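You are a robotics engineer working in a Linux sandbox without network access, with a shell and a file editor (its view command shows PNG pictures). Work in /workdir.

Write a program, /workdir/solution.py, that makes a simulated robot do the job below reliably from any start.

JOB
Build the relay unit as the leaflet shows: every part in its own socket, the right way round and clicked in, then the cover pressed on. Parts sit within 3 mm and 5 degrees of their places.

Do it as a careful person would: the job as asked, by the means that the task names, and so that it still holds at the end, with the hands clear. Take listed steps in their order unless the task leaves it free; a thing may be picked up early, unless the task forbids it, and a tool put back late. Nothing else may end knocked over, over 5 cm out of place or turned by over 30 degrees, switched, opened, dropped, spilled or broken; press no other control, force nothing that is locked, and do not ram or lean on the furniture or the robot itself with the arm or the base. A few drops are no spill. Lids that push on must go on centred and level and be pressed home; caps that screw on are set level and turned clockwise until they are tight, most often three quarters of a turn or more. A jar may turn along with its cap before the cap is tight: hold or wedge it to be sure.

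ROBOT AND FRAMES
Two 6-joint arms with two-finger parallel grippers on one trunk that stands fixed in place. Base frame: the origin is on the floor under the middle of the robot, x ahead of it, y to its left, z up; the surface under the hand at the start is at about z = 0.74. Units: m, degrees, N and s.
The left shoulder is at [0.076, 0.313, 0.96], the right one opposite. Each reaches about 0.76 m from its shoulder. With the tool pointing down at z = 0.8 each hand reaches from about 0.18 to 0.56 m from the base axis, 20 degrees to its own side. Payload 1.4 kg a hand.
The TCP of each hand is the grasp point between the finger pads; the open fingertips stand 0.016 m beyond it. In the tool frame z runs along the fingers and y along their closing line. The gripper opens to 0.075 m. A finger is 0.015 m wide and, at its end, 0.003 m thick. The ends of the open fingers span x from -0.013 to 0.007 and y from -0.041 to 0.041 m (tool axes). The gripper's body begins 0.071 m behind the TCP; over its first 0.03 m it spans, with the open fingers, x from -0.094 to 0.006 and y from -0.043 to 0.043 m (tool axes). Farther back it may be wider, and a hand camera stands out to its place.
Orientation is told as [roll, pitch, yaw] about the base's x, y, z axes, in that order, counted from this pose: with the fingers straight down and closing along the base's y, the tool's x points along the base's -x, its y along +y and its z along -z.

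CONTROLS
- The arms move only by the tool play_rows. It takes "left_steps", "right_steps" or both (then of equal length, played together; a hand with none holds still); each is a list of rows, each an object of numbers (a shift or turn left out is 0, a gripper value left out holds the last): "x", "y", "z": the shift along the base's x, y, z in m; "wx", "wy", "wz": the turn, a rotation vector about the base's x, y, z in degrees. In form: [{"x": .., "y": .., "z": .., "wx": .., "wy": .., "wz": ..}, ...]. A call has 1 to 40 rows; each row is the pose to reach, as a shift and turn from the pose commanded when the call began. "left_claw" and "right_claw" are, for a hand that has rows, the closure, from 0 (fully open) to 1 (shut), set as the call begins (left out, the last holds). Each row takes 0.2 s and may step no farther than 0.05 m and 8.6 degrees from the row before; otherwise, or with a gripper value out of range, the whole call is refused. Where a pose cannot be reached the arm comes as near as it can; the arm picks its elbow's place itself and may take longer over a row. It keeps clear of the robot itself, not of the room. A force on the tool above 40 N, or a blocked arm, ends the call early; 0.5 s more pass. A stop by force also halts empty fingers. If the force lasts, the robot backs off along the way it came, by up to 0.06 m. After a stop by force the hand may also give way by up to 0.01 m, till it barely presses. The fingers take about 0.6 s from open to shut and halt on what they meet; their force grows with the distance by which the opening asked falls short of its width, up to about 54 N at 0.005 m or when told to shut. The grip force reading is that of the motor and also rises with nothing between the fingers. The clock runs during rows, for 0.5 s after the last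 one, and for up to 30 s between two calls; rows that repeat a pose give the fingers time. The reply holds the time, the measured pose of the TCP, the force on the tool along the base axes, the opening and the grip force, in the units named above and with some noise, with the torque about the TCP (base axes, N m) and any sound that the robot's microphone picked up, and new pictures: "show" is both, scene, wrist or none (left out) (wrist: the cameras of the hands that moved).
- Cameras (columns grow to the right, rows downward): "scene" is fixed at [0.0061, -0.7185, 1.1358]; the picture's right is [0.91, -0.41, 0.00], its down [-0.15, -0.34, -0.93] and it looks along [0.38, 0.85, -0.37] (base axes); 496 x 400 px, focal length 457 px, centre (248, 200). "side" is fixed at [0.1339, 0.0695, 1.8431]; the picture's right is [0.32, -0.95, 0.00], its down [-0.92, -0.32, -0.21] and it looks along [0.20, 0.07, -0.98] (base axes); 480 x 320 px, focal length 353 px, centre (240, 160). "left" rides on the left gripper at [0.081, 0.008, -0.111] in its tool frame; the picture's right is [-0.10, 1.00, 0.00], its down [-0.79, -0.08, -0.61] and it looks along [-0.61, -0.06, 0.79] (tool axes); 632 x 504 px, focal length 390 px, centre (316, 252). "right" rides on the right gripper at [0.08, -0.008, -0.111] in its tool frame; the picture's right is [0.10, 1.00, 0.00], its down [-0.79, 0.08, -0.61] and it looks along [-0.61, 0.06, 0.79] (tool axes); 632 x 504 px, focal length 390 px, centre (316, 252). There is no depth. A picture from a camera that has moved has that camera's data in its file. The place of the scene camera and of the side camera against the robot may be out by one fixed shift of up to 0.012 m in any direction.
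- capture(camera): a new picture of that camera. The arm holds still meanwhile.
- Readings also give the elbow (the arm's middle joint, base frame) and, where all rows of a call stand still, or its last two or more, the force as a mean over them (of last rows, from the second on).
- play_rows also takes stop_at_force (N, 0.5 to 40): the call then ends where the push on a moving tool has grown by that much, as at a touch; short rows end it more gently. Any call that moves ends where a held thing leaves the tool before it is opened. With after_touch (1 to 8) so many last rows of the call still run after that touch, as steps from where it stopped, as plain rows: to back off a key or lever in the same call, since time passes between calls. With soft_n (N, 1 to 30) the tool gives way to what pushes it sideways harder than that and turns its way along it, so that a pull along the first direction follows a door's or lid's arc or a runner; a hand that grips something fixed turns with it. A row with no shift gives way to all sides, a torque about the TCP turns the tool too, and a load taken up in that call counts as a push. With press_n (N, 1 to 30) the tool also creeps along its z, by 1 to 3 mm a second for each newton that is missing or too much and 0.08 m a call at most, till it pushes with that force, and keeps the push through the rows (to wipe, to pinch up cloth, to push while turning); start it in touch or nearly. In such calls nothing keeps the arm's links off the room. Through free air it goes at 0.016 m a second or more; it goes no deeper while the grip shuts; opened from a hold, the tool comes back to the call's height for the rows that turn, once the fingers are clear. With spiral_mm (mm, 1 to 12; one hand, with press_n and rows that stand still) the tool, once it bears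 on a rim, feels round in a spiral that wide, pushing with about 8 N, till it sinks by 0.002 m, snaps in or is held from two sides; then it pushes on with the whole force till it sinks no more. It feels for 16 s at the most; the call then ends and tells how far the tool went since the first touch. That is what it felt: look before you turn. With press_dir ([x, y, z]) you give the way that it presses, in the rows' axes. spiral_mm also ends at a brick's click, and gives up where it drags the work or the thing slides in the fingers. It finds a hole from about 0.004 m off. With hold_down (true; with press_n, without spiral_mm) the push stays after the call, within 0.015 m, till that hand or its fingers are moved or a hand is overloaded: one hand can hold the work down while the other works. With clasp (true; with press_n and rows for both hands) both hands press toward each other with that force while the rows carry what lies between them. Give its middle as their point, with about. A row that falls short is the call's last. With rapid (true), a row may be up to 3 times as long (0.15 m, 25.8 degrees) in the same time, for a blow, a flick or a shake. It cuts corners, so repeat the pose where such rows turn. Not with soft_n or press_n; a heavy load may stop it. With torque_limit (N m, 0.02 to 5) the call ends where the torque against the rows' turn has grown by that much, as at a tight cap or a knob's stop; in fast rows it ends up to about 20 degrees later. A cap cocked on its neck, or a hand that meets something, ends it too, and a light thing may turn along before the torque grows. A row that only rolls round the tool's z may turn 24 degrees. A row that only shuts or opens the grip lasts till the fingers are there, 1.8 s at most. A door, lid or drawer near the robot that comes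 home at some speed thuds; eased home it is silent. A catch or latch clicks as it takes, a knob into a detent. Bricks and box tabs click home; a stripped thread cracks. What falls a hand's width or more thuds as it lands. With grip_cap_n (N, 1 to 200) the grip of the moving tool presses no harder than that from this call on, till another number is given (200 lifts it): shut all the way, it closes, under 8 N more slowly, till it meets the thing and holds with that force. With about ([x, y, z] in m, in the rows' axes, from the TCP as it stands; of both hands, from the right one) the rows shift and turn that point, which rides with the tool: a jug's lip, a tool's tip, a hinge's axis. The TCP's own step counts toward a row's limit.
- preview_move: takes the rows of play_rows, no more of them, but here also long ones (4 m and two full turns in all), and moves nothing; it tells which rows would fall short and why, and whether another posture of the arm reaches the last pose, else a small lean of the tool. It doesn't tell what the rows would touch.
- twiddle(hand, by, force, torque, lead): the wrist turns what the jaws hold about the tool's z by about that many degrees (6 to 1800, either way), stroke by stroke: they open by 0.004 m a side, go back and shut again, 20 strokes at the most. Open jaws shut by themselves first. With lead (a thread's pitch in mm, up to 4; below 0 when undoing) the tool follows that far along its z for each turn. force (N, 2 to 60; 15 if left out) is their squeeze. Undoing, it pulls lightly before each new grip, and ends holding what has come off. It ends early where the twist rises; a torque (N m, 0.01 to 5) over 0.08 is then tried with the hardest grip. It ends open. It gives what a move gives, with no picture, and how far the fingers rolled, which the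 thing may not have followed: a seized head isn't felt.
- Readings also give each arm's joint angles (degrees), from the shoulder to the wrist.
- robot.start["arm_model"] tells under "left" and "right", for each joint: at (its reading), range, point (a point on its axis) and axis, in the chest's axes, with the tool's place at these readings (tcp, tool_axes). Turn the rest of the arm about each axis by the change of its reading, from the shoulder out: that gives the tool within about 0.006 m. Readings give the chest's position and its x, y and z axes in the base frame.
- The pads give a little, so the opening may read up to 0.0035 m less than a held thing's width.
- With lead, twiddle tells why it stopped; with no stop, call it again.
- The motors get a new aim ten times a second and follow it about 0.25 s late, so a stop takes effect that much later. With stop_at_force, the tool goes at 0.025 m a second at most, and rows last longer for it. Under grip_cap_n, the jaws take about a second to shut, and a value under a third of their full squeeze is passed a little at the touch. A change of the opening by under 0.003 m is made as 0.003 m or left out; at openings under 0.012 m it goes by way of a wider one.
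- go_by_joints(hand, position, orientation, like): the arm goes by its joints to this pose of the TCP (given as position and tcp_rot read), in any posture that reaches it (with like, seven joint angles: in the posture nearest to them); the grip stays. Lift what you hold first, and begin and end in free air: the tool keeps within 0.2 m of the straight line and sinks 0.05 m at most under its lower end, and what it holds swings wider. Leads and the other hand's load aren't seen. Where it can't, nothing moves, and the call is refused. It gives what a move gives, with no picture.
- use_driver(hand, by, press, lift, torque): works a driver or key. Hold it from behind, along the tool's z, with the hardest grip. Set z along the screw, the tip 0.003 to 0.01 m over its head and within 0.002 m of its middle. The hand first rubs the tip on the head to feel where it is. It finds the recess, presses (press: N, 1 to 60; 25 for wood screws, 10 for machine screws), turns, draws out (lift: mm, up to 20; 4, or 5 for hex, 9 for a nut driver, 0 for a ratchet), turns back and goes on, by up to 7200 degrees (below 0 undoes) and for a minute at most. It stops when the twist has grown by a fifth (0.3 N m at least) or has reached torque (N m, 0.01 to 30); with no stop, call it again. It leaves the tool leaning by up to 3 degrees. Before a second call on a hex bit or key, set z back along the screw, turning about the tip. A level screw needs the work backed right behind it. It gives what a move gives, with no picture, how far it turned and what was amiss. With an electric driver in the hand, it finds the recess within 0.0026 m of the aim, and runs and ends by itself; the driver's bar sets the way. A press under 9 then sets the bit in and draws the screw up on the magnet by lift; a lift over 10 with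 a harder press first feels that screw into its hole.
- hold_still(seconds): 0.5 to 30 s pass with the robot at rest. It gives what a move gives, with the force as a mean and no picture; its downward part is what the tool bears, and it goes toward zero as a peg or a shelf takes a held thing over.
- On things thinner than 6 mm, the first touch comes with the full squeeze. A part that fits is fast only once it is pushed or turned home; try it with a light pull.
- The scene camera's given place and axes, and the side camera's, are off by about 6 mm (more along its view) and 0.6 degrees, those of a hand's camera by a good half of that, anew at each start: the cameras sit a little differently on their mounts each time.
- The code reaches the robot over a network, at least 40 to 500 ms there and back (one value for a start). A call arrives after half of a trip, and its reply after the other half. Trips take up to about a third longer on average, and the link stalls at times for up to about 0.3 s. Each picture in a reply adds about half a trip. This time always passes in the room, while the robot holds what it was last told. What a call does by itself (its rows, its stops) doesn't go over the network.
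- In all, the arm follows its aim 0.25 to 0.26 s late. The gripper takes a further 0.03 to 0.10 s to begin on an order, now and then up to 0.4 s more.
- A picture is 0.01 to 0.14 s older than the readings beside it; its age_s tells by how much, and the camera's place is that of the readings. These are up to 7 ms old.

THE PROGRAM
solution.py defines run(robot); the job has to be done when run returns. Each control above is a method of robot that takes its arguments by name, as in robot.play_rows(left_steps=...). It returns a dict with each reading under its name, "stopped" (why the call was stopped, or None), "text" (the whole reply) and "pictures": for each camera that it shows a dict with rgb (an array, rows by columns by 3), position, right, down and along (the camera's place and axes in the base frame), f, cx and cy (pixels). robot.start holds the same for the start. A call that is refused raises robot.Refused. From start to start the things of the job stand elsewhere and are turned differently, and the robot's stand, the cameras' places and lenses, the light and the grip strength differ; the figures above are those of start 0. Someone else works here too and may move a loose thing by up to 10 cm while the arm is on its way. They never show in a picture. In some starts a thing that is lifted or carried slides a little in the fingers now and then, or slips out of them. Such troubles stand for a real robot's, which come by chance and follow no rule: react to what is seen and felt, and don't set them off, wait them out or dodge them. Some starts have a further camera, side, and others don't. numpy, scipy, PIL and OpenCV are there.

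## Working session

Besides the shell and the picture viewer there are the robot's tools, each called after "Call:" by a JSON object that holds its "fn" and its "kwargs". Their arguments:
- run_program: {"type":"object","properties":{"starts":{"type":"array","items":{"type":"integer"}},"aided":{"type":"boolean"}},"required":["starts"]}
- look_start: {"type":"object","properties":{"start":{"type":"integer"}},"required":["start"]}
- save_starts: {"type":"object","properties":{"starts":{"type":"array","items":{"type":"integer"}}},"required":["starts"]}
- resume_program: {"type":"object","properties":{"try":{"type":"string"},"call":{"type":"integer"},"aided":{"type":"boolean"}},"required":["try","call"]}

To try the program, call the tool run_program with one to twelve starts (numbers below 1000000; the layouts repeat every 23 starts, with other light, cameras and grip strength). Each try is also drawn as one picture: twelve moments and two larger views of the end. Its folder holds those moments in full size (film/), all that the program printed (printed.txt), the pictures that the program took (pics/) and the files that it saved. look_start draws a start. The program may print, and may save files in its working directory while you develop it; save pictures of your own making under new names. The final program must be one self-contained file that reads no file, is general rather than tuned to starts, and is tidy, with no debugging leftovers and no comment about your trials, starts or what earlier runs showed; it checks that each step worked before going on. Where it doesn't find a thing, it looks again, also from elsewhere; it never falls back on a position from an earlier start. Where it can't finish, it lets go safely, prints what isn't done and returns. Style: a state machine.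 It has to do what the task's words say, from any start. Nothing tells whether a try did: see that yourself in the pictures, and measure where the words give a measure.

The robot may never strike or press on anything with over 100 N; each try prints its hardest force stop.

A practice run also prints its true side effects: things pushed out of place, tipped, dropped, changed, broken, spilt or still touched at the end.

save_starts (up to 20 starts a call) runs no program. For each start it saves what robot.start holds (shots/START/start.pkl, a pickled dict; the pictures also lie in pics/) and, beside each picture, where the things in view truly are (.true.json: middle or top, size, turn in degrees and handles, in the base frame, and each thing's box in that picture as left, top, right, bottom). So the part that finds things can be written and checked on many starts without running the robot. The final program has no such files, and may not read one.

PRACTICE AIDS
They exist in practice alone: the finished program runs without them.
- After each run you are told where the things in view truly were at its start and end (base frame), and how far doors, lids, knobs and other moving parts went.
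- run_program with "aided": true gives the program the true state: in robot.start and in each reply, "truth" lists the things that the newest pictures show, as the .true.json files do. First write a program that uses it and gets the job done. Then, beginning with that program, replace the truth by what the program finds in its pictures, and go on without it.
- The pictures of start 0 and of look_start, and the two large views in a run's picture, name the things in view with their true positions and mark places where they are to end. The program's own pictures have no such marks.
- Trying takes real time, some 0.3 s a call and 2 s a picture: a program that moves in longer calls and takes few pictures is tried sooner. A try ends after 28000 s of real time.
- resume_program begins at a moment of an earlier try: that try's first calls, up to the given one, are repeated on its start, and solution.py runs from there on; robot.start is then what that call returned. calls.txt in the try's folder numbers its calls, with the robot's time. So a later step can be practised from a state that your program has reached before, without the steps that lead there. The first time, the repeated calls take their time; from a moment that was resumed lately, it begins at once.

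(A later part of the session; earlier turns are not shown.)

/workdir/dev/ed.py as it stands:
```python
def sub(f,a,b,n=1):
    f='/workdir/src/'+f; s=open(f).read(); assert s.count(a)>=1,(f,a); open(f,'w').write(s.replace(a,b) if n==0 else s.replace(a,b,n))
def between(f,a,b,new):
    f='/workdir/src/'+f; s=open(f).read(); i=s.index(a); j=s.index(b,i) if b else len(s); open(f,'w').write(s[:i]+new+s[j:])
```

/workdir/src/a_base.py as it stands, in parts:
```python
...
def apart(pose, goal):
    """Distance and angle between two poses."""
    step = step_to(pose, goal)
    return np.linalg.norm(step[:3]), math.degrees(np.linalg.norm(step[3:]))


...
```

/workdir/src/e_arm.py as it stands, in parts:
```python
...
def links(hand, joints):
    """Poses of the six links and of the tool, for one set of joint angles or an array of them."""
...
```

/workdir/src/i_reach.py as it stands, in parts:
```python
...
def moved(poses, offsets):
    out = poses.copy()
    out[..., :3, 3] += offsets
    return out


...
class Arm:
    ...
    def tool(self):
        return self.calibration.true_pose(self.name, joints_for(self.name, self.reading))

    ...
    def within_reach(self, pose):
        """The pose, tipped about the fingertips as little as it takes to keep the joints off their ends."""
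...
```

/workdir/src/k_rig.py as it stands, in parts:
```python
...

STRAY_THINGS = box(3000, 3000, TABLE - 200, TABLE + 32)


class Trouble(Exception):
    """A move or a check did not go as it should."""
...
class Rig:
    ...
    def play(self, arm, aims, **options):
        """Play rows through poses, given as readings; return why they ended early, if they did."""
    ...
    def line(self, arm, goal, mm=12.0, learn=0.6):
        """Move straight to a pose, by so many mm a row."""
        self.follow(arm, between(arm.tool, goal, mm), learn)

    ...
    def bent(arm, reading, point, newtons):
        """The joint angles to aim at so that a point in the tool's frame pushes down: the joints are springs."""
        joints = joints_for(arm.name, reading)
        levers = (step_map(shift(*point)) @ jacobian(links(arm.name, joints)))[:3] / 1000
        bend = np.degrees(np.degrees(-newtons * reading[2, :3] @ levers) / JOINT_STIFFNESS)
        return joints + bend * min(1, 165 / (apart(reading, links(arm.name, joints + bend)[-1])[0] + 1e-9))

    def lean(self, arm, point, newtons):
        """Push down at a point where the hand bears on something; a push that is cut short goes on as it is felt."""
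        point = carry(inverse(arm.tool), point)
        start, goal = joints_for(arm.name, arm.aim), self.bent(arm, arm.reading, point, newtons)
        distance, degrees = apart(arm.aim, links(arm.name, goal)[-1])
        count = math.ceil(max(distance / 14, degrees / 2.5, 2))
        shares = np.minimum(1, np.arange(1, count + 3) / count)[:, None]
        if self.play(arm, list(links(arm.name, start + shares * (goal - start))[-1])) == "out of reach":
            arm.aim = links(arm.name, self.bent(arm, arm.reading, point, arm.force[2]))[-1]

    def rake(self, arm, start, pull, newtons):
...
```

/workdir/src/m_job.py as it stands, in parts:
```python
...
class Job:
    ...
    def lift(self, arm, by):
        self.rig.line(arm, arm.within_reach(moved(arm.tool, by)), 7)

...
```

```bash
cd /workdir; cat src/m_job.py
```

```text
from l_hand import *

# ----------------------------------------------------------------------------- the job

BOARD_SEAT, COVER_SEAT = shift(z=23.8), shift(z=0.2)
PATIENCE = 150
# How far beyond its seat, as the camera sees it, a thing is aimed after each push that fails.
BIASES = (0.0, 0.0, 1.5, -1.5, 3.0, -3.0)
# Direction from the shoulder, reach, height over the bench and outward lean of the hand for each survey picture.
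SURVEY = [(25, 260, 220, 0), (-5, 260, 220, 0), (-45, 260, 220, 0), (-30, 420, 190, 8), (-5, 420, 190, 8),
          (15, 420, 190, 8), (10, 260, 220, 0)]


class Step:
    """One line of the leaflet: a kind of thing and its seat, which for the board is in the nest and else on the board."""

    def __init__(self, kind, place):
        self.kind, self.place = kind, place
        self.failures, self.poor_eyes, self.bias = [], [], np.zeros(3)
        self.troubles = self.misses = self.detours = self.searches = 0


def leaflet_steps():
    return ([Step(BOARD, BOARD_SEAT)]
            + [Step(RELAYS[colour], shift(x, 0, 1.2)) for colour, x in zip(RELAY_COLOURS, COLUMNS)]
            + [Step(FUSES[colour], shift(x, 39, 1.2)) for colour, x in zip(FUSE_COLOURS, COLUMNS)]
            + [Step(BLOCK, shift(x, -42, 1.2)) for x in COLUMNS]
            + [Step(SINK, shift(0, -41, 1.2)), Step(RADIO, shift(0, 39, 1.2)), Step(COVER, COVER_SEAT)])


class Job:
    """A state machine: each state is a method that returns the next one."""

    def __init__(self, robot):
        self.scene = Scene()
        self.rig = Hands(robot, self.scene)
        self.arms = self.rig.arms
        self.steps, self.patience = leaflet_steps(), PATIENCE
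        self.base = self.thing = self.plan = self.origin = None

    def work(self):
        state = self.survey
        while state and self.patience > -20:
            self.patience -= 1
            try:
                state = state()
            except (Trouble, ValueError) as trouble:
                print(f"{state.__name__}: {trouble}")
                state = self.recover
        print("Not done: " + ", ".join(step.kind.name for step in self.steps) if self.steps else "The relay unit is built.")

    # ---- helpers

    @property
    def step(self):
        return self.steps[0]

    @property
    def seat(self):
        return moved(self.base.pose @ self.step.place, self.step.bias)

    @property
    def holder(self):
        return next((arm for arm in self.arms.values() if arm.held), None)

    def misfit(self, thing):
        """How far a thing's foot is beside its seat at the worst corner, and how high over it."""
        corners = np.array([(x, y, 0) for x in (-1, 1) for y in (-1, 1)]) * (thing.kind.shape.high - thing.kind.shape.low) / 2
        misses = [carry(inverse(self.seat @ twin) @ thing.pose, corners) - corners for twin in thing.kind.twins]
        return min((np.abs(miss[:, :2]).max(), miss[:, 2].mean()) for miss in misses)

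    def candidates(self):
        return [thing for thing in self.scene.things if thing.kind is self.step.kind]

    def planner(self, thing, care=1.0):
        return Planner(self.scene, self.arms, thing, self.base.pose @ self.step.place, self.step, care)

    def plan_for(self, thing):
        """The plan for a thing where it lies; if there is none, one with narrower margins after the pick."""
        picks = self.planner(thing).picks(thing.pose)
        plans = (self.planner(thing, care).plan(picks) for care in (1.0, 0.6, 0.3))
        return next((plan for plan in plans if plan.arm), Plan())

    def shun(self, arm, grasp):
        """Note that a grasp did not get the thing to its seat."""
        self.step.failures += [(arm.name, self.seat @ twin @ grasp.pose) for twin in self.thing.kind.twins]

    def fit_base(self, view):
        self.rig.fit_thing(self.base, view, 2.0, 0.5, 0.65)
        if self.step.kind is not BOARD:
            self.scene.fixtures["nest"].pose = self.base.pose @ inverse(BOARD_SEAT)

    def sight_seat(self, arm):
        """Find the held thing and its seat in one picture; the board hides its seat from the hand that holds it."""
        view = self.rig.look(arm)
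        self.rig.fit_held(arm, view, 0.7, 2.0)
        self.fit_base(self.rig.side_view(arm, self.thing) if self.step.kind is BOARD else view)

    def lift(self, arm, by):
        self.rig.line(arm, arm.within_reach(moved(arm.tool, by)), 7)

    # ---- states

    def survey(self):
        views = []
        for arm in (self.arms["right"], self.arms["left"]):
            self.rig.set_opening(arm, 0)
            for azimuth, reach, height, tilt in SURVEY:
                foot = shift(*shoulder(arm.name)[:2], TABLE + height) @ spin(2, azimuth * SIDE[arm.name])
                self.rig.travel(arm, foot @ shift(reach) @ spin(1, 180 - tilt))
                views.append(self.rig.look(arm))
        if not all(self.scene.find_nest(views, name) for name in SIDE):
            raise Trouble("the nest was not found")
        self.scene.find_fixtures(views)
        self.scene.find_board(views)
        self.scene.find_cover(views)
        for radius, view in itertools.product((250, 450), sorted(views, key=lambda view: view.pose[2, 3])):
            self.scene.find_parts(view, view.pose[:3, 3], radius, False)
        self.base = self.scene.fixtures["nest"]
        return self.choose

    def choose(self):
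        if not self.steps or self.patience < 0:
            return self.finish
        things = self.candidates()
        if not things:
            return self.search

        def effort(thing):
            return min(self.plan_for(thing).cost, 30) + 30 * (thing.kind.small and thing.mistakable)

        self.thing = min(things, key=effort) if len(things) > 1 else things[0]
        return self.inspect

    def inspect(self):
        """Look at the chosen thing from near by, until it is clear how it lies."""
        thing, scene = self.thing, self.scene
        try:
            view = self.rig.view_of(thing.middle, 170 if thing.kind.small else 280, self.step.poor_eyes[-3:])
        finally:
            for other in scene.things:
                if other is thing or (other.kind.small and other.kind.colour == thing.kind.colour
                                      and np.linalg.norm(other.middle - thing.middle) < 20):
                    scene.forget(other)
        if not thing.kind.small:
            self.rig.fit_thing(thing, view, 4, 3)
            scene.rest(thing, view)
            scene.things.append(thing)
            return self.pick
        scene.find_parts(view, thing.middle, 25, True)
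        found = [part for part in scene.things if np.linalg.norm(part.middle - thing.middle) < 25 and part.kind is thing.kind]
        if not found:
            self.step.poor_eyes.append(view.pose[:3, 3])
            found = scene.confirm(thing, view)
        scene.refresh(view)
        if not found:
            return self.choose
        self.thing = part = min(found, key=lambda part: np.linalg.norm(part.middle - thing.middle))
        eyes = [view.pose[:3, 3]]
        trace("first", view, part.kind.shape, part.pose, part.lead, part.guesses[0].quality)  # dev
        say("first", part.lead, part.guesses[0].quality, part.pose[2, :3], part.middle)  # dev
        while len(eyes) < 4 and (part.lead < 200 or part.guesses[0].quality < 0.8):
            view = self.rig.view_of(part.middle, 170, eyes)
            eyes.append(view.pose[:3, 3])
            scene.review(part, view)
            trace("review", view, part.kind.shape, part.pose, part.lead, part.guesses[0].quality)  # dev
            say("review", part.lead, part.guesses[0].quality, part.pose[2, :3])  # dev
        return self.pick if part.plausible and part.kind is thing.kind else self.choose

    def pick(self):
        thing, rig, planner = self.thing, self.rig, self.planner(self.thing)
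        plan, twist, lying = self.plan_for(thing), np.eye(4), None
        if plan.cost > planner.detour_cost():
            rough = planner.rough_pick(thing.pose)
            if plan.cost > rough.cost:
                plan, twist, lying = rough, inverse(thing.pose) @ rough.pose, thing.pose
        if not plan.arm:
            return self.drag
        arm, grasp = plan.arm, plan.grasp
        goal = thing.pose @ twist @ grasp.pose
        back = way_out(goal)
        say("plan", arm.name, plan.state, plan.cost, "tilt", 180 - slant(goal), "grasp", grasp.cost, grasp.width, apart(twist, np.eye(4))[1])  # dev

        def locate():
            view = rig.look(arm)
            rig.fit_thing(thing, view, (2, 2, 1), (1.5, 1.5, 3))
            self.scene.rest(thing, view)
            return thing.pose @ twist @ grasp.pose

        rig.set_opening(arm, planner.pick_costs(arm, thing.pose @ twist, grasp[None], lying)[1][0])
        height = 14 if thing.kind.small else 24
        rig.travel(arm, moved(goal, (height + 16) * back))
        goal = rig.close_in(arm, locate(), locate, back, height, 1.0)
        low = gripper_points(goal[None], arm.opening)[0, :, 2].min() - carry(thing.pose, thing.kind.skin)[:, 2].min()
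        touch_down = 2.5 * (low < 1.5)
        rig.line(arm, shift(z=-touch_down) @ goal, 3, 0.0 if touch_down else 0.8)
        for _ in range(2):
            say("down", carry(arm.tool, TIP) - carry(goal, TIP), touch_down)  # dev
            if touch_down or np.linalg.norm(carry(arm.tool, TIP) - carry(goal, TIP)) < 1.6:
                break
            rig.approach(arm, goal, back)
        self.plan, self.origin = plan, thing.pose @ twist
        thing.pose = self.origin
        rig.take(arm, thing, grasp, 4.5)
        self.step.misses = 0
        self.lift(arm, 30 * back)
        return self.hold

    def drag(self):
        """Rake a part that can't be taken where it lies to a better place."""
        thing, rig = self.thing, self.rig
        plan = self.planner(thing).drag(thing.pose) if thing.kind.small else None
        if plan is None:
            raise Trouble(f"there is no way to take the {thing.kind.name}")
        arm, goal, pull = plan
        offset = goal[:3, 3] - thing.middle
        above = UP * (carry(thing.pose, thing.kind.skin)[:, 2].max() + 6 - carry(goal, TIP)[2])
        say("drag", arm.name, "tilt", 180 - slant(goal), pull, carry(goal, TIP) - thing.middle, arm.angles(goal))  # dev

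        def locate():
            view = rig.look(arm)
            rig.fit_thing(thing, view, (2, 2, 1), (1.5, 1.5, 3))
            self.scene.rest(thing, view)
            return frame(goal[:3, :3], thing.middle + offset)

        rig.set_opening(arm, 0)
        rig.travel(arm, moved(goal, above + 18 * UP))
        start = locate()
        for _ in range(2):
            rig.line(arm, moved(start, above), 4, 0.8)
        rig.line(arm, start, 4, 0.0)
        self.step.failures.append((arm.name, start))
        rig.rake(arm, start, pull, 1.5 if above[2] > 10 else 4.0)
        say("dragged", arm.force, carry(arm.tool, TIP) - carry(start, TIP))  # dev
        self.scene.hints.append((thing.kind.colour, thing.middle))
        thing.pose = moved(thing.pose, 0.8 * (carry(arm.tool, TIP) - carry(start, TIP)) * (1, 1, 0))
        self.lift(arm, 35 * UP)
        return self.choose

    def hold(self):
        """See how the thing sits in the fingers, and decide what to do with it."""
        arm, thing, planner = self.holder, self.thing, self.planner(self.thing, 0.2)
        quality = self.rig.fit_held(arm, self.rig.look(arm), 2.0, 6.0)
        if thing.kind.small and (quality < 0.55 or arm.opening > arm.grasp.width + 0.7 or thing.lead < 100 - 50 * self.step.detours):
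            return self.put_aside
        handed_over = self.plan.arm not in (arm, None)
        self.plan = planner.plan([(arm, arm.grasp[None], np.zeros(1))])
        if handed_over and self.plan.state != "insert":
            self.shun(arm, arm.grasp)
        say("plan", arm.name, self.plan.state, self.plan.cost, planner.least_cost())  # dev
        if not self.plan.arm or self.patience < 0 or self.plan.cost > planner.detour_cost():
            return self.put_aside
        return {"insert": self.insert, "hand over": self.hand_over, "set down": self.set_down}[self.plan.state]

    def hand_over(self):
        """Pass the thing to the other hand; a part that the other hand can't take is laid down, to be looked at anew."""
        thing, rig, plan = self.thing, self.rig, self.plan
        giver, taker, offset = plan.arm, rig.other(plan.arm), np.eye(4)

        def locate():
            nonlocal offset
            offset = rig.fit_meeting(giver, taker, offset)
            thing.pose = inverse(offset) @ thing.pose
            return thing.pose @ plan.taker.pose

        rig.travel(giver, plan.pose @ giver.grasp.pose)
        goal = thing.pose @ plan.taker.pose
        back = -goal[:3, 2]
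        rig.set_opening(taker, plan.taker.opened(9))
        rig.travel(taker, moved(goal, 50 * back))
        waiting = taker.tool
        try:
            goal = locate()
            for height in (22, 0):
                goal = rig.close_in(taker, goal, locate, back, height, 1.0)
                if np.linalg.norm(carry(goal, TIP) + height * back - carry(taker.tool, TIP)) > 5:
                    raise Trouble("the hands did not meet")
            rig.take(taker, thing, plan.taker, 1.0)
        except Trouble as trouble:
            say("TROUBLE", rig.robot.n, "meeting", trouble)  # dev
            self.shun(taker, plan.taker)
            rig.set_opening(taker, plan.taker.opened(9))
            rig.line(taker, waiting, 8)
            if not thing.kind.small or giver.emptied:
                raise
            print(f"hand_over: {trouble}")
            return self.put_aside
        self.step.misses = 0
        rig.let_go(giver, 8)
        rig.line(giver, giver.tool @ shift(z=-50), 8)
        rig.travel(giver, giver.home)
        return self.hold

    def set_down(self):
        rig, plan, arm = self.rig, self.plan, self.plan.arm
        back = way_out(plan.pose @ arm.grasp.pose)
        self.step.detours += 0.5
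        rig.travel(arm, moved(plan.pose @ arm.grasp.pose, 30 * UP))
        rig.fit_held(arm, rig.look(arm), 1.0, 3.0)
        rig.approach(arm, moved(plan.pose @ arm.grasp.pose, 10 * UP), UP)
        rig.line(arm, moved(plan.pose @ arm.grasp.pose, -3 * UP), 3, 0.0)
        rig.let_go(arm, 14)
        self.lift(arm, 35 * back)
        return self.choose

    def insert(self):
        """Lower the held thing onto its seat, until it stands in the middle of it."""
        thing, rig, arm, kind = self.thing, self.rig, self.plan.arm, self.thing.kind
        twin = min(kind.twins, key=lambda twin: apart(self.seat @ twin, self.plan.pose)[1])

        def locate():
            self.sight_seat(arm)
            return self.seat @ twin @ arm.grasp.pose

        rig.travel(arm, moved(self.seat @ twin @ arm.grasp.pose, (kind.depth + 22) * UP))
        sight = unit((thing.middle - (arm.tool @ inverse(arm.mount))[:3, 3]) * (1, 1, 0))
        self.step.bias = BIASES[self.step.misses % len(BIASES)] * sight
        if kind is BOARD:
            rig.view_of(self.seat[:3, 3], 230)
        goal = locate()
        for attempt in range(5):
            goal = rig.close_in(arm, goal, locate, UP, kind.depth + 6, 0.6)
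            rig.line(arm, moved(goal, -2 * UP), 3, 0.0)
            goal = locate()
            beside, height = self.misfit(thing)
            say("lowered", step_to(self.seat @ twin, thing.pose) / STEP_UNITS, beside, arm.force, rig.clicks)  # dev
            tolerance = (0.9 if kind.small else 2.0) + 0.2 * attempt
            if rig.clicks or beside < tolerance + 2 * (height < kind.depth - 2.5):
                return self.push
        raise Trouble(f"the {kind.name} did not find its seat")

    def push(self):
        """Press the thing in, lightly at first and harder only if it has found its way."""
        thing, rig, arm, step = self.thing, self.rig, self.plan.arm, self.step
        rig.lean(arm, thing.pose[:3, 3], 9)
        self.sight_seat(arm)
        beside, height = self.misfit(thing)
        say("leant", step_to(self.seat, thing.pose) / STEP_UNITS, arm.force)  # dev
        found = beside < 4 and height < thing.kind.catch + 2.7
        for newtons in (17, 23, 29):
            if found and thing.kind is not BOARD and (not rig.clicks or thing.kind is COVER):
                rig.lean(arm, thing.pose[:3, 3], newtons)
                say("pushed", newtons, arm.force, rig.clicks)  # dev
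        if rig.clicks or (found and thing.kind is BOARD):
            return self.release
        rig.lean(arm, thing.pose[:3, 3], 0)
        step.misses += 1
        if step.misses % 2 == 0:
            raise Trouble(f"the {thing.kind.name} did not go in")
        self.lift(arm, 22 * UP)
        return self.hold

    def release(self):
        """Let go of the seated thing, which is now a piece of the unit; the board, which doesn't click, is looked at."""
        thing, rig, arm = self.thing, self.rig, self.plan.arm
        rig.clicks = 0
        rig.lean(arm, thing.pose[:3, 3], 0)
        rig.let_go(arm, 6)
        if thing.kind is BOARD:
            self.lift(arm, 30 * UP)
            self.fit_base(rig.side_view(arm, thing))
            self.step.bias = np.zeros(3)
            say("seated", step_to(self.seat, thing.pose) / STEP_UNITS)  # dev
            if max(self.misfit(thing)) > 2.2:
                raise Trouble("the board does not lie in the nest")
            self.base = thing
        else:
            self.base.kind = self.base.kind.joined(thing.kind, self.step.place)
            self.scene.things.remove(thing)
        self.steps, self.patience = self.steps[1:], PATIENCE
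        self.scene.expect([step.kind for step in self.steps])
        if thing.kind is not BOARD:
            self.lift(arm, 30 * UP)
        return self.choose

    def search(self):
        """Look for the present step's thing: where it was last, at hints and parts of its colour, and all over the mat."""
        kind, scene, step = self.step.kind, self.scene, self.step
        last = scene.last_seen.get(kind.colour or kind, scene.fixtures["nest"].middle)
        alike = [thing for thing in scene.things if kind.small and thing.kind.colour == kind.colour]
        grid = [np.array((x, y, TABLE)) for x in range(290 - 65 * (step.searches % 2), 800, 130)
                for y in range(-480 - 45 * (step.searches % 4), 601, 180) if scene.on_mat((x, y)) > -30]
        spots = [last, last] + [thing.middle for thing in alike] + sorted(grid, key=lambda spot: np.linalg.norm(spot - last))
        views, followed = [], []
        while spots:
            hint = scene.hint(kind.colour) if views and len(followed) < 12 else None
            if hint is not None and sum(np.linalg.norm(hint - old) < 40 for old in followed) < 3:
                followed.append(hint)
                spots.insert(0, hint)
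            spot = np.r_[spots.pop(0)[:2], TABLE]
            try:
                views.append(self.rig.view_of(spot, 230 if kind.small else 330, [view.pose[:3, 3] for view in views[-2:]]))
            except Trouble:
                continue
            for thing in [thing for thing in alike if np.linalg.norm(thing.middle - spot) < 30]:
                scene.forget(thing)
            if kind.small:
                scene.find_parts(views[-1], spot, 110, True)
            else:
                (scene.find_board if kind is BOARD else scene.find_cover)(views[-3:])
            scene.refresh(views[-1])
            if self.candidates():
                return self.choose
        step.searches += 1
        self.patience -= PATIENCE // 4
        raise Trouble(f"no {kind.name} is in sight")

    def recover(self):
        """Get the hands clear after a trouble, and go on from what they hold."""
        rig = self.rig
        if self.holder and rig.clicks:
            return self.release
        for arm in self.arms.values():
            if arm.held and arm.emptied:
                self.scene.forget(arm.held)
                arm.held = None
            if not arm.held and arm.shut and arm.opening > 0.6:
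                rig.set_opening(arm, min(OPEN, arm.opening + 10))
            if arm.tool[2, 3] < TABLE + 90:
                if self.steps:
                    self.step.failures.append((arm.name, arm.tool))
                rig.lean(arm, arm.tool[:3, 3], 0)
                self.lift(arm, 35 * UP + (15 * (arm.tool[0, 3] < 350), 0, 0))
        if self.holder:
            self.step.troubles += 1
            return self.hold if self.step.troubles % 3 else self.put_aside
        if self.base is None:
            self.patience -= PATIENCE // 3
            return self.survey if self.patience > 0 else self.finish
        return self.choose

    def put_aside(self):
        """Lay the held thing down: a part on a free spot, however it sits in the fingers, a big thing where it was."""
        rig, thing, arm = self.rig, self.thing, self.holder
        if not thing.kind.small:
            self.plan = Plan(0, arm, arm.grasp, "set down", self.origin)
            return self.set_down
        spot = min(self.planner(thing).free_spots(), key=lambda spot: abs(np.linalg.norm(spot - shoulder(arm.name)) - 440))
        x, y, _ = spot - shoulder(arm.name)
        goal = shift(*spot) @ spin(2, math.degrees(math.atan2(y, x))) @ spin(1, 180) @ shift(*-TIP)
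        self.step.detours += 1
        rig.travel(arm, moved(goal, 55 * UP))
        rig.line(arm, moved(goal, -6 * UP), 5, 0.0)
        rig.let_go(arm, 20)
        self.lift(arm, 45 * UP)
        self.scene.forget(thing)
        return self.choose

    def finish(self):
        for arm in self.arms.values():
            self.rig.travel(arm, arm.home)


def run(robot):
    Job(robot).work()
```

```bash
cd /workdir; cat src/l_hand.py src/e_arm.py
```

```text
from k_rig import *

# ----------------------------------------------------------------------------- working by sight


def squared(kind, grip, pose):
    """The tool's pose in a thing's frame, turned and shifted so that the pads lie on the faces of a grip."""
    axis, solid = kind.grips[grip]
    touch = carry(pose, (0, 0, 10))
    closing = np.eye(3)[axis] * np.sign(pose[axis, 1])
    centred = np.where(np.arange(3) == axis, (solid.low + solid.high) / 2, touch)
    fingers = unit(pose[:3, 2] - closing * (pose[:3, 2] @ closing))
    return frame(np.c_[np.cross(closing, fingers), closing, fingers], centred - 10 * fingers)


def single_grasp(kind, grip, pose):
    return Grasps(kind, pose[None], np.array([grip]))[0]


def grip_trust(grasp, mm, degrees):
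    """Information matrix of a held thing's pose: it can only slide and turn between the pads.

    A thin thing is seen edge on, which does not show its turn; that is left as it was.
    """
    to_touch = step_map(grasp.pose @ shift(z=10))
    return to_touch.T @ stiffness((mm, 0.15, mm), (0.4, degrees if grasp.width > 8 else 0.05, 0.4)) @ to_touch


def ray_doubt(pose, point, eye, across, along, degrees):
    """Covariance of a pose of which a point is known better across a camera's ray than along it."""
    ray, back = unit(carry(pose, point) - eye) @ pose[:3, :3], step_map(shift(*-point))
    doubt = np.linalg.inv(stiffness(across, degrees))
    doubt[:3, :3] += along ** 2 * np.outer(ray, ray)
    return back @ doubt @ back.T


def best_fit(fits, enough):
    """The first fit that is good enough, else the best."""
    best = None
    for fit in fits:
        if best is None or fit.quality > best.quality + 0.03:
            best = fit
        if best.quality > enough:
            break
    return best


class Hands(Rig):
    """Takes, follows and releases things with the help of the hands' cameras."""

    def close_in(self, arm, goal, locate, back, height, tolerance):
        """Bring the tool to a height behind a pose, which locate finds anew each time; return that pose."""
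        for attempt in range(6):
            self.approach(arm, moved(goal, height * back), back)
            goal = locate()
            miss = carry(goal, TIP) + height * back - carry(arm.tool, TIP)
            say("close in", height, miss, np.linalg.norm(np.cross(miss, back)), apart(goal, arm.tool)[1])  # dev
            worst = max(np.linalg.norm(np.cross(miss, back)), abs(miss @ back) / 3, apart(goal, arm.tool)[1] / 2)
            if worst < tolerance * (1 + 0.2 * attempt):
                break
        return goal

    def take(self, arm, thing, grasp, spare):
        """Shut the fingers on a thing that lies between them; they may stay spare mm wider than its grip."""
        pose = inverse(thing.pose) @ arm.tool
        arm.grasp = single_grasp(grasp.kind, grasp.grip, squared(grasp.kind, grasp.grip, pose))
        self.set_opening(arm, 0)
        say("gripped", arm.opening, "of", grasp.width, "off", step_to(grasp.pose, pose) / STEP_UNITS)  # dev
        if arm.emptied or arm.opening > grasp.width + spare:
            raise Trouble(f"the fingers did not close on the {thing.kind.name} as they should")
        arm.held, thing.in_hand = thing, True

    def let_go(self, arm, by):
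        self.set_opening(arm, arm.grasp.opened(by))
        arm.held.in_hand, arm.held = self.other(arm).held is arm.held, None

    @staticmethod
    def held_at(arm, view, pose):
        arm.grasp, arm.held.pose = single_grasp(arm.held.kind, arm.grasp.grip, inverse(pose) @ view.tool), pose

    def fit_held(self, arm, view, mm, degrees):
        """Find the held thing between the fingers and tell how well; unless it has slid, its distance counts only in part.

        If other things hide most of it, it is taken to sit as it did.
        """
        kind, grasp = arm.held.kind, arm.grasp
        if arm.emptied:
            raise Trouble(f"the {kind.name} has left the fingers")
        square = single_grasp(kind, grasp.grip, squared(kind, grasp.grip, grasp.pose))
        prior, trust = view.tool @ inverse(square.pose), grip_trust(square, mm, degrees)
        others = self.scene.shapes_near(arm.held)
        seen, whole = (Sketch(view, kind.shape, prior, 2, False, some).count for some in (others, []))
        if seen < 0.45 * whole:
            say("hidden", seen, whole)  # dev
            return 0.7
        slides = (0, -4, 4, -8, 8) if mm > 1 else (0, -4, 4)
        starts = [view.tool @ shift(x, 0, z + 10) @ spin(1, angle) @ shift(z=-10) @ inverse(grasp.pose)
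                  for x, z, angle in sorted(itertools.product(slides, slides, (0, -12, 12)), key=np.linalg.norm)]

        def attempt(start, hold):
            fit = fit_pose(kind.shape, start, [view], (8, 4, 2), prior, hold, others if seen < 0.8 * whole else [])
            step = step_to(prior, fit.pose)
            fit.quality -= np.clip(0.05 * (math.sqrt(step @ trust @ step) - 1), 0, 0.13)
            return fit

        best = best_fit(map(attempt, starts[:1] + starts, [trust, grip_trust(square, mm, 0.3)] + [trust / 4] * len(starts)), 0.72)
        trace("held", view, kind.shape, best.pose, best.quality)  # dev
        say("held", best.quality, step_to(grasp.pose, inverse(best.pose) @ view.tool) / STEP_UNITS)  # dev
        if best.quality < 0.35:
            raise Trouble(f"the {kind.name} in the hand could not be made out")
        middle = carry(best.pose, kind.shape.middle)
        ray, change = unit(middle - view.pose[:3, 3]), middle - carry(prior, kind.shape.middle)
        if kind.small and np.linalg.norm(np.cross(change, ray)) < max(0.8, mm):
            best.pose = moved(best.pose, -0.6 * (change @ ray) * ray)
        self.held_at(arm, view, best.pose)
        return best.quality

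    def fit_thing(self, thing, view, mm, degrees, good=0.7):
        """Find a thing that stands still near its known pose."""
        shape, trust = thing.kind.shape, np.linalg.inv(about_middle(thing.kind, thing.pose, mm, degrees))
        others = self.scene.shapes_near(thing)

        def fits():
            for reaches in ((6, 3, 2), (18, 9, 4, 2)):
                yield fit_pose(shape, thing.pose, [view], reaches, thing.pose, trust, others, len(reaches) - 2)
            evidence = thing.kind.small and self.scene.evidence(view, thing.middle, thing.kind.radius, [thing])
            if evidence and evidence.valid:
                start = evidence.slide(shape, thing.pose)[1]
                yield fit_pose(shape, start, [view], (6, 3, 2), start, trust, others, 1)

        best = best_fit(fits(), good)
        trace("thing", view, thing.kind.shape, best.pose, best.quality)  # dev
        say("thing", thing.kind.name, best.quality, step_to(thing.pose, best.pose) / STEP_UNITS)  # dev
        if best.quality < good - 0.15:
            raise Trouble(f"the {thing.kind.name} is not where it was")
        thing.pose = best.pose

    def side_view(self, arm, thing):
        """The other hand's picture of a thing at an arm's fingers, placed so that it shows the thing at its known pose."""
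        view, known = self.look(self.other(arm)), thing.pose
        view.blockers += [(shape, inverse(view.pose) @ arm.tool) for shape in (fingers_shape(round(arm.opening)), PALM)]
        self.fit_thing(thing, view, 4.0, 2.0)
        view.pose, thing.pose = known @ inverse(thing.pose) @ view.pose, known
        return view

    def fit_meeting(self, giver, taker, offset):
        """Find an offered thing and each hand's fingers in the two hands' pictures.

        offset carries the taker's poses into the giver's frame; it is returned anew.
        """
        own, theirs, thing = self.look(giver), self.look(taker), giver.held
        shapes = {arm: fingers_shape(round(2 * arm.opening) / 2) for arm in (giver, taker)} | {thing: thing.kind.shape}
        poses = {giver: own.tool, taker: offset @ theirs.tool, thing: own.tool @ inverse(giver.grasp.pose)}
        info = np.zeros((12, 12))
        info[:6, :6], info[6:, 6:] = grip_trust(giver.grasp, 2.0, 3.0), stiffness(3.0, 0.7)
        for view, target in ((theirs, giver), (own, taker), (own, thing), (theirs, thing)):
            theirs.pose, pose = poses[taker] @ inverse(taker.mount), poses[target]
            rows = np.c_[np.eye(6) * (target is thing), np.eye(6) * (target is taker)]
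            rows[:, 6:] -= step_map(inverse(poses[taker]) @ pose) * (view is theirs)
            point, along, degrees = (thing.kind.shape.middle, 2.5, 1.0) if target is thing else (TIP, 6.0, 2.0)
            noise = ray_doubt(pose, point, view.pose[:3, 3], 0.25, along, degrees)
            trust = np.linalg.inv(rows @ np.linalg.inv(info) @ rows.T + noise / 4)
            others = [(shapes[key], poses[key]) for key in poses if key not in (target, self.arms[view.hand])]
            ray = unit(pose[:3, 3] - (own if view is theirs else theirs).pose[:3, 3])
            offsets, reaches = [0 * ray, -2.5 * ray, 2.5 * ray], (12, 6, 3, 2)
            if target is thing:
                offsets, reaches = offsets + [mm * axis for axis in view.pose[:3, :2].T for mm in (-5, 5)], reaches[1:]
            fit = best_fit((fit_pose(shapes[target], moved(pose, by), [view], reaches, pose, trust, others) for by in offsets), 0.78)
            trace("meet", view, shapes[target], fit.pose, fit.quality)  # dev
            say("meet", view.hand[0], target is thing, fit.count, fit.quality, (carry(fit.pose, point) - carry(pose, point)) @ view.pose[:3, :3])  # dev
            if fit.quality > (0.45 if target is thing else 0.6):
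                weight = np.linalg.inv(4 * np.linalg.inv(fit.info + stiffness(50, 30)) + noise)
                info += rows.T @ weight @ rows
                change = np.linalg.solve(info, rows.T @ weight @ step_to(pose, fit.pose))
                poses[thing], poses[taker] = nudge(poses[thing], change[:6]), nudge(poses[taker], change[6:])
            elif view is own and target is thing:
                self.fit_held(giver, own, 2.0, 6.0)
                poses[thing] = thing.pose
            elif target is thing and fit.count > 40 and fit.quality < 0.4:
                raise Trouble(f"the {thing.kind.name} does not look to the other hand as it should")
        self.held_at(giver, own, poses[thing])
        return poses[taker] @ inverse(theirs.tool)
from d_fit import *

# ----------------------------------------------------------------------------- the arms

LOW_LIMIT = np.array([-148.0, -88.0, 2.0, -88.0, -88.0, -118.0])
HIGH_LIMIT = np.array([148.0, 118.0, 175.0, 88.0, 88.0, 118.0])
JOINT_AXES = ((2, 1), (1, 1), (1, 1), (1, 1), (0, -1), (2, 1))
JOINT_PLACES = ((60, 300, 960), (20, 0, 0), (0, 0, 264), (-60, 0, 245), (0, 0, 74), (0, 0, 0))
UPPER_ARM, FOREARM_LENGTH, STRAIGHT = 264.0, math.hypot(60, 245), math.degrees(math.atan2(60, 245))
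TOOL_PLACE = np.array([44.0, 0.0, 166.3])
LINK_MASSES = ((1, (0, 0, 132), 1.2), (2, (-50, 0, 125), 1.0), (3, (0, 0, 60), 0.45), (4, (0, 0, 10), 0.4),
               (5, (0, 0, 70), 0.7))
JOINT_STIFFNESS = np.array([80.0, 80.0, 80.0, 10.0, 10.0, 10.0])
STEP_UNITS = np.r_[np.ones(3), np.full(3, math.pi / 180)]


def shoulder(hand):
    return np.array(JOINT_PLACES[0], float) * (1, SIDE[hand], 1)


def spins(axis, degrees):
    """spin for an array of angles."""
    c, s = np.cos(np.radians(degrees)), np.sin(np.radians(degrees))
    i, j = (axis + 1) % 3, (axis + 2) % 3
    poses = np.tile(np.eye(4), np.shape(degrees) + (1, 1))
    poses[..., i, i], poses[..., i, j], poses[..., j, i], poses[..., j, j] = c, -s, s, c
    return poses


def links(hand, joints):
    """Poses of the six links and of the tool, for one set of joint angles or an array of them."""
    poses, pose = [], np.eye(4)
    for number, ((axis, sign), place) in enumerate(zip(JOINT_AXES, JOINT_PLACES)):
        pose = pose @ shift(*(place if number else shoulder(hand))) @ spins(axis, sign * joints[..., number])
        poses.append(pose)
    return poses + [pose @ shift(*TOOL_PLACE)]


def joints_for(hand, poses, loss=None):
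    """Joint angles for tool poses, or for the nearest ones in reach.

    loss is a function of the shoulder's direction: by how many mm the reach falls short of the straight arm's.
    """
    rot = poses[..., :3, :3]
    wrist = poses[..., :3, 3] - rot @ TOOL_PLACE - shoulder(hand)
    pan = np.degrees(np.arctan2(wrist[..., 1], wrist[..., 0]))
    local = spins(2, -pan)[..., :3, :3] @ rot
    sway = np.degrees(np.arcsin(np.clip(local[..., 1, 2], -1, 1)))
    pitch = (np.degrees(np.arctan2(local[..., 0, 2], local[..., 2, 2])) + 45) % 360 - 45
    rest = (spins(0, sway) @ spins(1, -pitch))[..., :3, :3] @ local
    roll = np.degrees(np.arctan2(rest[..., 1, 0], rest[..., 0, 0]))
    out = np.hypot(wrist[..., 0], wrist[..., 1]) - 20 - 74 * np.sin(np.radians(pitch))
    up = wrist[..., 2] - 74 * np.cos(np.radians(pitch))
    upper, fore = UPPER_ARM, FOREARM_LENGTH
    span = np.minimum(np.hypot(out, up), upper + fore - (loss(pan) if loss else 0))
    bend = np.arccos(np.clip((span ** 2 - upper ** 2 - fore ** 2) / (2 * upper * fore), -1, 1))
    lift = np.degrees(np.arctan2(out, up) - np.arctan2(fore * np.sin(bend), upper + fore * np.cos(bend)))
    elbow = np.degrees(bend) + STRAIGHT
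    return np.stack([pan, lift, elbow, pitch - lift - elbow, sway, roll], -1)


def joint_lines(chain):
    """Direction of each joint's axis and a point on it."""
    axes = np.stack([sign * link[..., :3, axis] for link, (axis, sign) in zip(chain, JOINT_AXES)], -2)
    return axes, np.stack([link[..., :3, 3] for link in chain[:6]], -2)


def jacobian(chain):
    """Step of the tool for one degree of each joint."""
    (axes, points), rot = joint_lines(chain), chain[-1][..., :3, :3]
    moves = np.cross(axes, chain[-1][..., None, :3, 3] - points)
    return np.concatenate([moves @ rot, axes @ rot], -1).swapaxes(-1, -2) * (math.pi / 180)


def gravity_torques(chain):
    """Torque of the links' weight about each joint, in N m."""
    (axes, points), torques = joint_lines(chain), 0
    for number, place, mass in LINK_MASSES:
        levers = chain[number][..., None, :3, :] @ (*place, 1) - points
        torques += (levers[..., 0] * axes[..., 1] - levers[..., 1] * axes[..., 0]) * (np.arange(6) <= number) * mass * 0.00981
    return torques


class Calibration:
    """How the tools' true poses differ from their readings, learnt from sightings of things that stand still.

    Each arm has 24 errors: an offset and a give under gravity in every joint, a level drift that its joints make
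    together, a lean of its foot, and a step at its tool.
    """

    USUAL = np.r_[0, 0.8, 0, 0, 0, 0, 0, 0.03, 0, 0.45, 0.8, 0, 1, 0, 0, 0, -1.1, 0, -1.3, 0, 0, 0, 0, 0]
    SPREAD = np.diag([0.3, 0.9, 0.8, 2.7, 1.6, 2.7, 0.01, 0.1, 0.25, 0.4, 0.5, 0.1,
                      2.5, 1.5, 1.8, 0.3, 0.5, 0.1, 0.7, 0.4, 1.2, 0.3, 0.3, 0.3])
    # The drift and the shoulder make up for most of what the wrist's offsets shift the fingertips by.
    SPREAD[[12, 0, 13, 13], [3, 4, 4, 5]] = 11.3, -0.42, -1.7, -1.27
    ON_TABLE = np.diag([30.0, 30.0, 1.0, 0.1, 0.1, 10.0] * STEP_UNITS)
    NOISE = np.linalg.inv(stiffness(0.5, 0.12))

    def __init__(self):
        self.errors = {hand: self.USUAL for hand in SIDE}
        self.marks, self.guesses, self.sightings = {}, {}, []

    def drift(self, hand):
        return self.errors[hand][12:15]

    def outward_drift(self, hand, pan):
        return self.drift(hand)[0] * np.cos(np.radians(pan)) + self.drift(hand)[1] * np.sin(np.radians(pan))

    def foot_error(self, hand):
        foot = shift(*shoulder(hand))
        return foot @ frame(turn(np.radians(self.errors[hand][15:18]))) @ inverse(foot)

    def tool_error(self, hand):
        return nudge(np.eye(4), self.errors[hand][18:] * STEP_UNITS)

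    def true_joints(self, hand, joints):
        chain, errors = links(hand, joints), self.errors[hand]
        moves = jacobian(chain) * np.repeat((1, 300), 3)[:, None]
        push = np.einsum("...ij,...i->...j", moves[..., :3, :], self.drift(hand) @ chain[-1][..., :3, :3])
        drift = np.linalg.solve(moves.swapaxes(-1, -2) @ moves + 0.03 * np.eye(6), push[..., None])[..., 0]
        return joints + errors[:6] + errors[6:12] * gravity_torques(chain) + drift

    def true_pose(self, hand, joints):
        return self.foot_error(hand) @ links(hand, self.true_joints(hand, joints))[-1] @ self.tool_error(hand)

    def readings_for(self, hand, poses):
        """The readings at which the tool truly has these poses; an inward drift costs twice its length in reach."""
        plain = inverse(self.foot_error(hand)) @ np.array(poses) @ inverse(self.tool_error(hand))
        goal, joints = (joints_for(hand, plain, lambda pan: spare + 2 * np.maximum(-self.outward_drift(hand, pan), 0))
                        for spare in (1, 12))
        for _ in range(24):
            joints = joints + 0.6 * (goal - self.true_joints(hand, joints))
        return list(links(hand, joints)[-1])

    def slopes(self, hand, joints):
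        """Step of the true tool by each of the arm's errors."""
        chain = links(hand, joints)
        moves = jacobian(chain)
        foot = step_map(shift(*-shoulder(hand)) @ chain[-1]) * STEP_UNITS
        return np.c_[moves, moves * gravity_torques(chain), foot, np.diag(STEP_UNITS)]

    def add_mark(self, name, pose):
        """Name a thing that stands level on the table."""
        self.marks[name] = self.guesses[name] = shift(pose[0, 3], pose[1, 3], TABLE) @ spin(2, heading(pose))

    def sight(self, name, view, fit):
        """Note where a view showed a mark."""
        weight = np.linalg.inv(4 * np.linalg.inv(fit.info + stiffness(50, 30)) + self.NOISE)
        self.sightings.append((name, view.hand, view.joints, inverse(view.tool) @ fit.pose, weight,
                               self.slopes(view.hand, view.joints)))

    def has_seen(self, name, view):
        return any(name == sighting[0] and view.joints is sighting[2] for sighting in self.sightings)

    def solve(self, rounds=3):
        hands, names = list(SIDE), list(self.marks)
        spread = block_diag(self.SPREAD, self.SPREAD, *[self.ON_TABLE] * len(names))
        prior = np.linalg.inv(spread @ spread.T)
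        for number in range(rounds):
            now = np.concatenate([self.errors[hand] - self.USUAL for hand in hands]
                                 + [step_to(self.guesses[name], self.marks[name]) for name in names])
            normal, push = prior.copy(), -prior @ now
            for name, hand, joints, seen, weight, slopes in self.sightings:
                miss = step_to(self.marks[name], self.true_pose(hand, joints) @ seen)
                rows, first, mark = np.zeros((6, len(now))), 24 * hands.index(hand), 48 + 6 * names.index(name)
                rows[:, first:first + 24], rows[:, mark:mark + 6] = step_map(seen) @ slopes, -np.eye(6)
                weight = weight / (1 + (miss @ weight @ miss) / 30 * (number > 0))
                normal += rows.T @ weight @ rows
                push -= rows.T @ weight @ miss
            change = np.linalg.solve(normal, push)
            for i, hand in enumerate(hands):
                self.errors[hand] = self.errors[hand] + change[24 * i:24 * i + 24]
            for i, name in enumerate(names):
                self.marks[name] = nudge(self.marks[name], change[48 + 6 * i:54 + 6 * i])
```

```bash
cd /workdir/dev; cat > /tmp/e.py <<'EOF'
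from ed import *
sub('k_rig.py', '''        if self.play(arm, list(links(arm.name, start + shares * (goal - start))[-1])) == "out of reach":
            arm.aim = links(arm.name, self.bent(arm, arm.reading, point, arm.force[2]))[-1]
''', '''        stopped = self.play(arm, list(links(arm.name, start + shares * (goal - start))[-1]))
        if stopped:
            left = arm.force[2] if stopped == "out of reach" else BLOCKED_PUSH
            arm.aim = links(arm.name, self.bent(arm, arm.reading, point, left))[-1]
''')
sub('k_rig.py', '''STRAY_THINGS = box(3000, 3000, TABLE - 200, TABLE + 32)
''', '''STRAY_THINGS = box(3000, 3000, TABLE - 200, TABLE + 32)
# The push, in N, that an arm keeps after it was blocked.
BLOCKED_PUSH = 2.5
''')
sub('m_job.py', '''        self.rig.line(arm, arm.within_reach(moved(arm.tool, by)), 7)
''', '''        goal = arm.within_reach(moved(arm.tool, by))
        for _ in range(3):
            self.rig.line(arm, goal, 7)
            say("lifted", arm.tool[:3, 3] - goal[:3, 3])  # dev
            if apart(arm.tool, goal)[0] < 11:
                break
''')
sub('m_job.py', '''        if thing.kind is not BOARD:
            self.lift(arm, 30 * UP)
        return self.choose
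''', '''        if thing.kind is not BOARD:
            self.lift(arm, 42 * UP)
        return self.choose
''')
EOF
PYTHONPATH=. python /tmp/e.py; cd ..; cat dev/devrun.py; cat dev/res.sh; ls runs | tail -20; ls runs/048_start214/ck | head -80
```

```text
"dev runner with checkpoints"
import sys; sys.path.insert(0,'/workdir/src'); sys.path.insert(0,'/workdir/dev')
from m_job import *
import ck,time,traceback,a_base,collections
np.set_printoptions(precision=1,suppress=True,linewidth=170)
def run(robot,resume=None,until=None,hook=None,patient=True,limit=2500):
    spy=ck.Spy(robot); t0=time.time(); troubles=[]
    if resume:
        job,name,spy.n=ck.undump(resume,spy); state=getattr(job,name)
        for st in job.steps: st.__dict__.setdefault('poor_eyes',[])
    else: job=Job(spy); state=job.survey
    def log(*a): print(*a,file=open('log.txt','a'))
    try:
        if hook: state=hook(job) or state
        while state and spy.n<limit and job.patience>-20:
            ck.dump((job,state.__name__,spy.n),f'ck/{spy.n}_{state.__name__}.pkl')
            if until and until(job,state.__name__): break
            spy.tag=state.__name__; job.patience-=1
            log(f'[{spy.n}] {time.time()-t0:.0f}s',state.__name__,job.step.kind.name if job.steps else '')
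            try: state=state()
            except (Trouble,ValueError) as trouble:
                log('TROUBLE',spy.n,spy.tag,trouble); troubles.append(spy.n)
                if isinstance(trouble,ValueError): log(traceback.format_exc())
                if not patient or len(troubles)>25: break
                state=job.recover
    except Exception: log(traceback.format_exc()); print(traceback.format_exc()[-300:])
    finally:
        ck.dump((a_base.TRACE,spy.log),'trace.pkl'); print('calls',spy.n,'troubles',len(troubles),'left',len(job.steps),'%.0fs'%(time.time()-t0))
#!/bin/bash
# res.sh RUN_startS call state [until-expr]
cat > /workdir/solution.py <<P
import sys; sys.path.insert(0,'/workdir/dev')
import devrun
def run(robot): devrun.run(robot,resume='/workdir/runs/$1/ck/$2_$3.pkl',limit=2400,until=lambda job,name: ${4:-False})
P
ls /workdir/runs/$1/ck/$2_$3.pkl
044_start225
044_start226
044_start227
044_start228
044_start229
045_start209
046_start209
047_start208
047_start210
047_start211
047_start212
047_start213
047_start214
047_start215
047_start216
047_start217
047_start218
047_start219
047_start221
048_start214
1004_hold.pkl
1005_hand_over.pkl
1020_hold.pkl
1021_insert.pkl
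1031_push.pkl
1034_release.pkl
1037_choose.pkl
1037_inspect.pkl
1040_pick.pkl
1050_hold.pkl
1051_insert.pkl
1065_push.pkl
1068_release.pkl
1071_choose.pkl
1071_inspect.pkl
1073_pick.pkl
1086_hold.pkl
1087_insert.pkl
1104_push.pkl
1107_release.pkl
1110_choose.pkl
1110_inspect.pkl
1113_pick.pkl
1123_hold.pkl
1124_hand_over.pkl
1142_hold.pkl
1143_insert.pkl
1151_push.pkl
1156_release.pkl
1159_choose.pkl
1159_finish.pkl
510_choose.pkl
510_inspect.pkl
512_pick.pkl
522_hold.pkl
523_hand_over.pkl
541_hold.pkl
542_insert.pkl
550_push.pkl
553_release.pkl
556_choose.pkl
556_inspect.pkl
561_drag.pkl
561_pick.pkl
571_choose.pkl
571_inspect.pkl
573_choose.pkl
573_inspect.pkl
575_choose.pkl
575_inspect.pkl
577_drag.pkl
577_pick.pkl
587_choose.pkl
587_inspect.pkl
589_pick.pkl
599_hold.pkl
600_put_aside.pkl
604_choose.pkl
604_search.pkl
606_choose.pkl
606_inspect.pkl
611_pick.pkl
622_hold.pkl
623_hand_over.pkl
641_hold.pkl
642_insert.pkl
657_push.pkl
660_release.pkl
663_choose.pkl
663_inspect.pkl
668_drag.pkl
668_pick.pkl
678_choose.pkl
678_inspect.pkl
688_drag.pkl
688_pick.pkl
698_choose.pkl
698_inspect.pkl
700_choose.pkl
700_inspect.pkl
```

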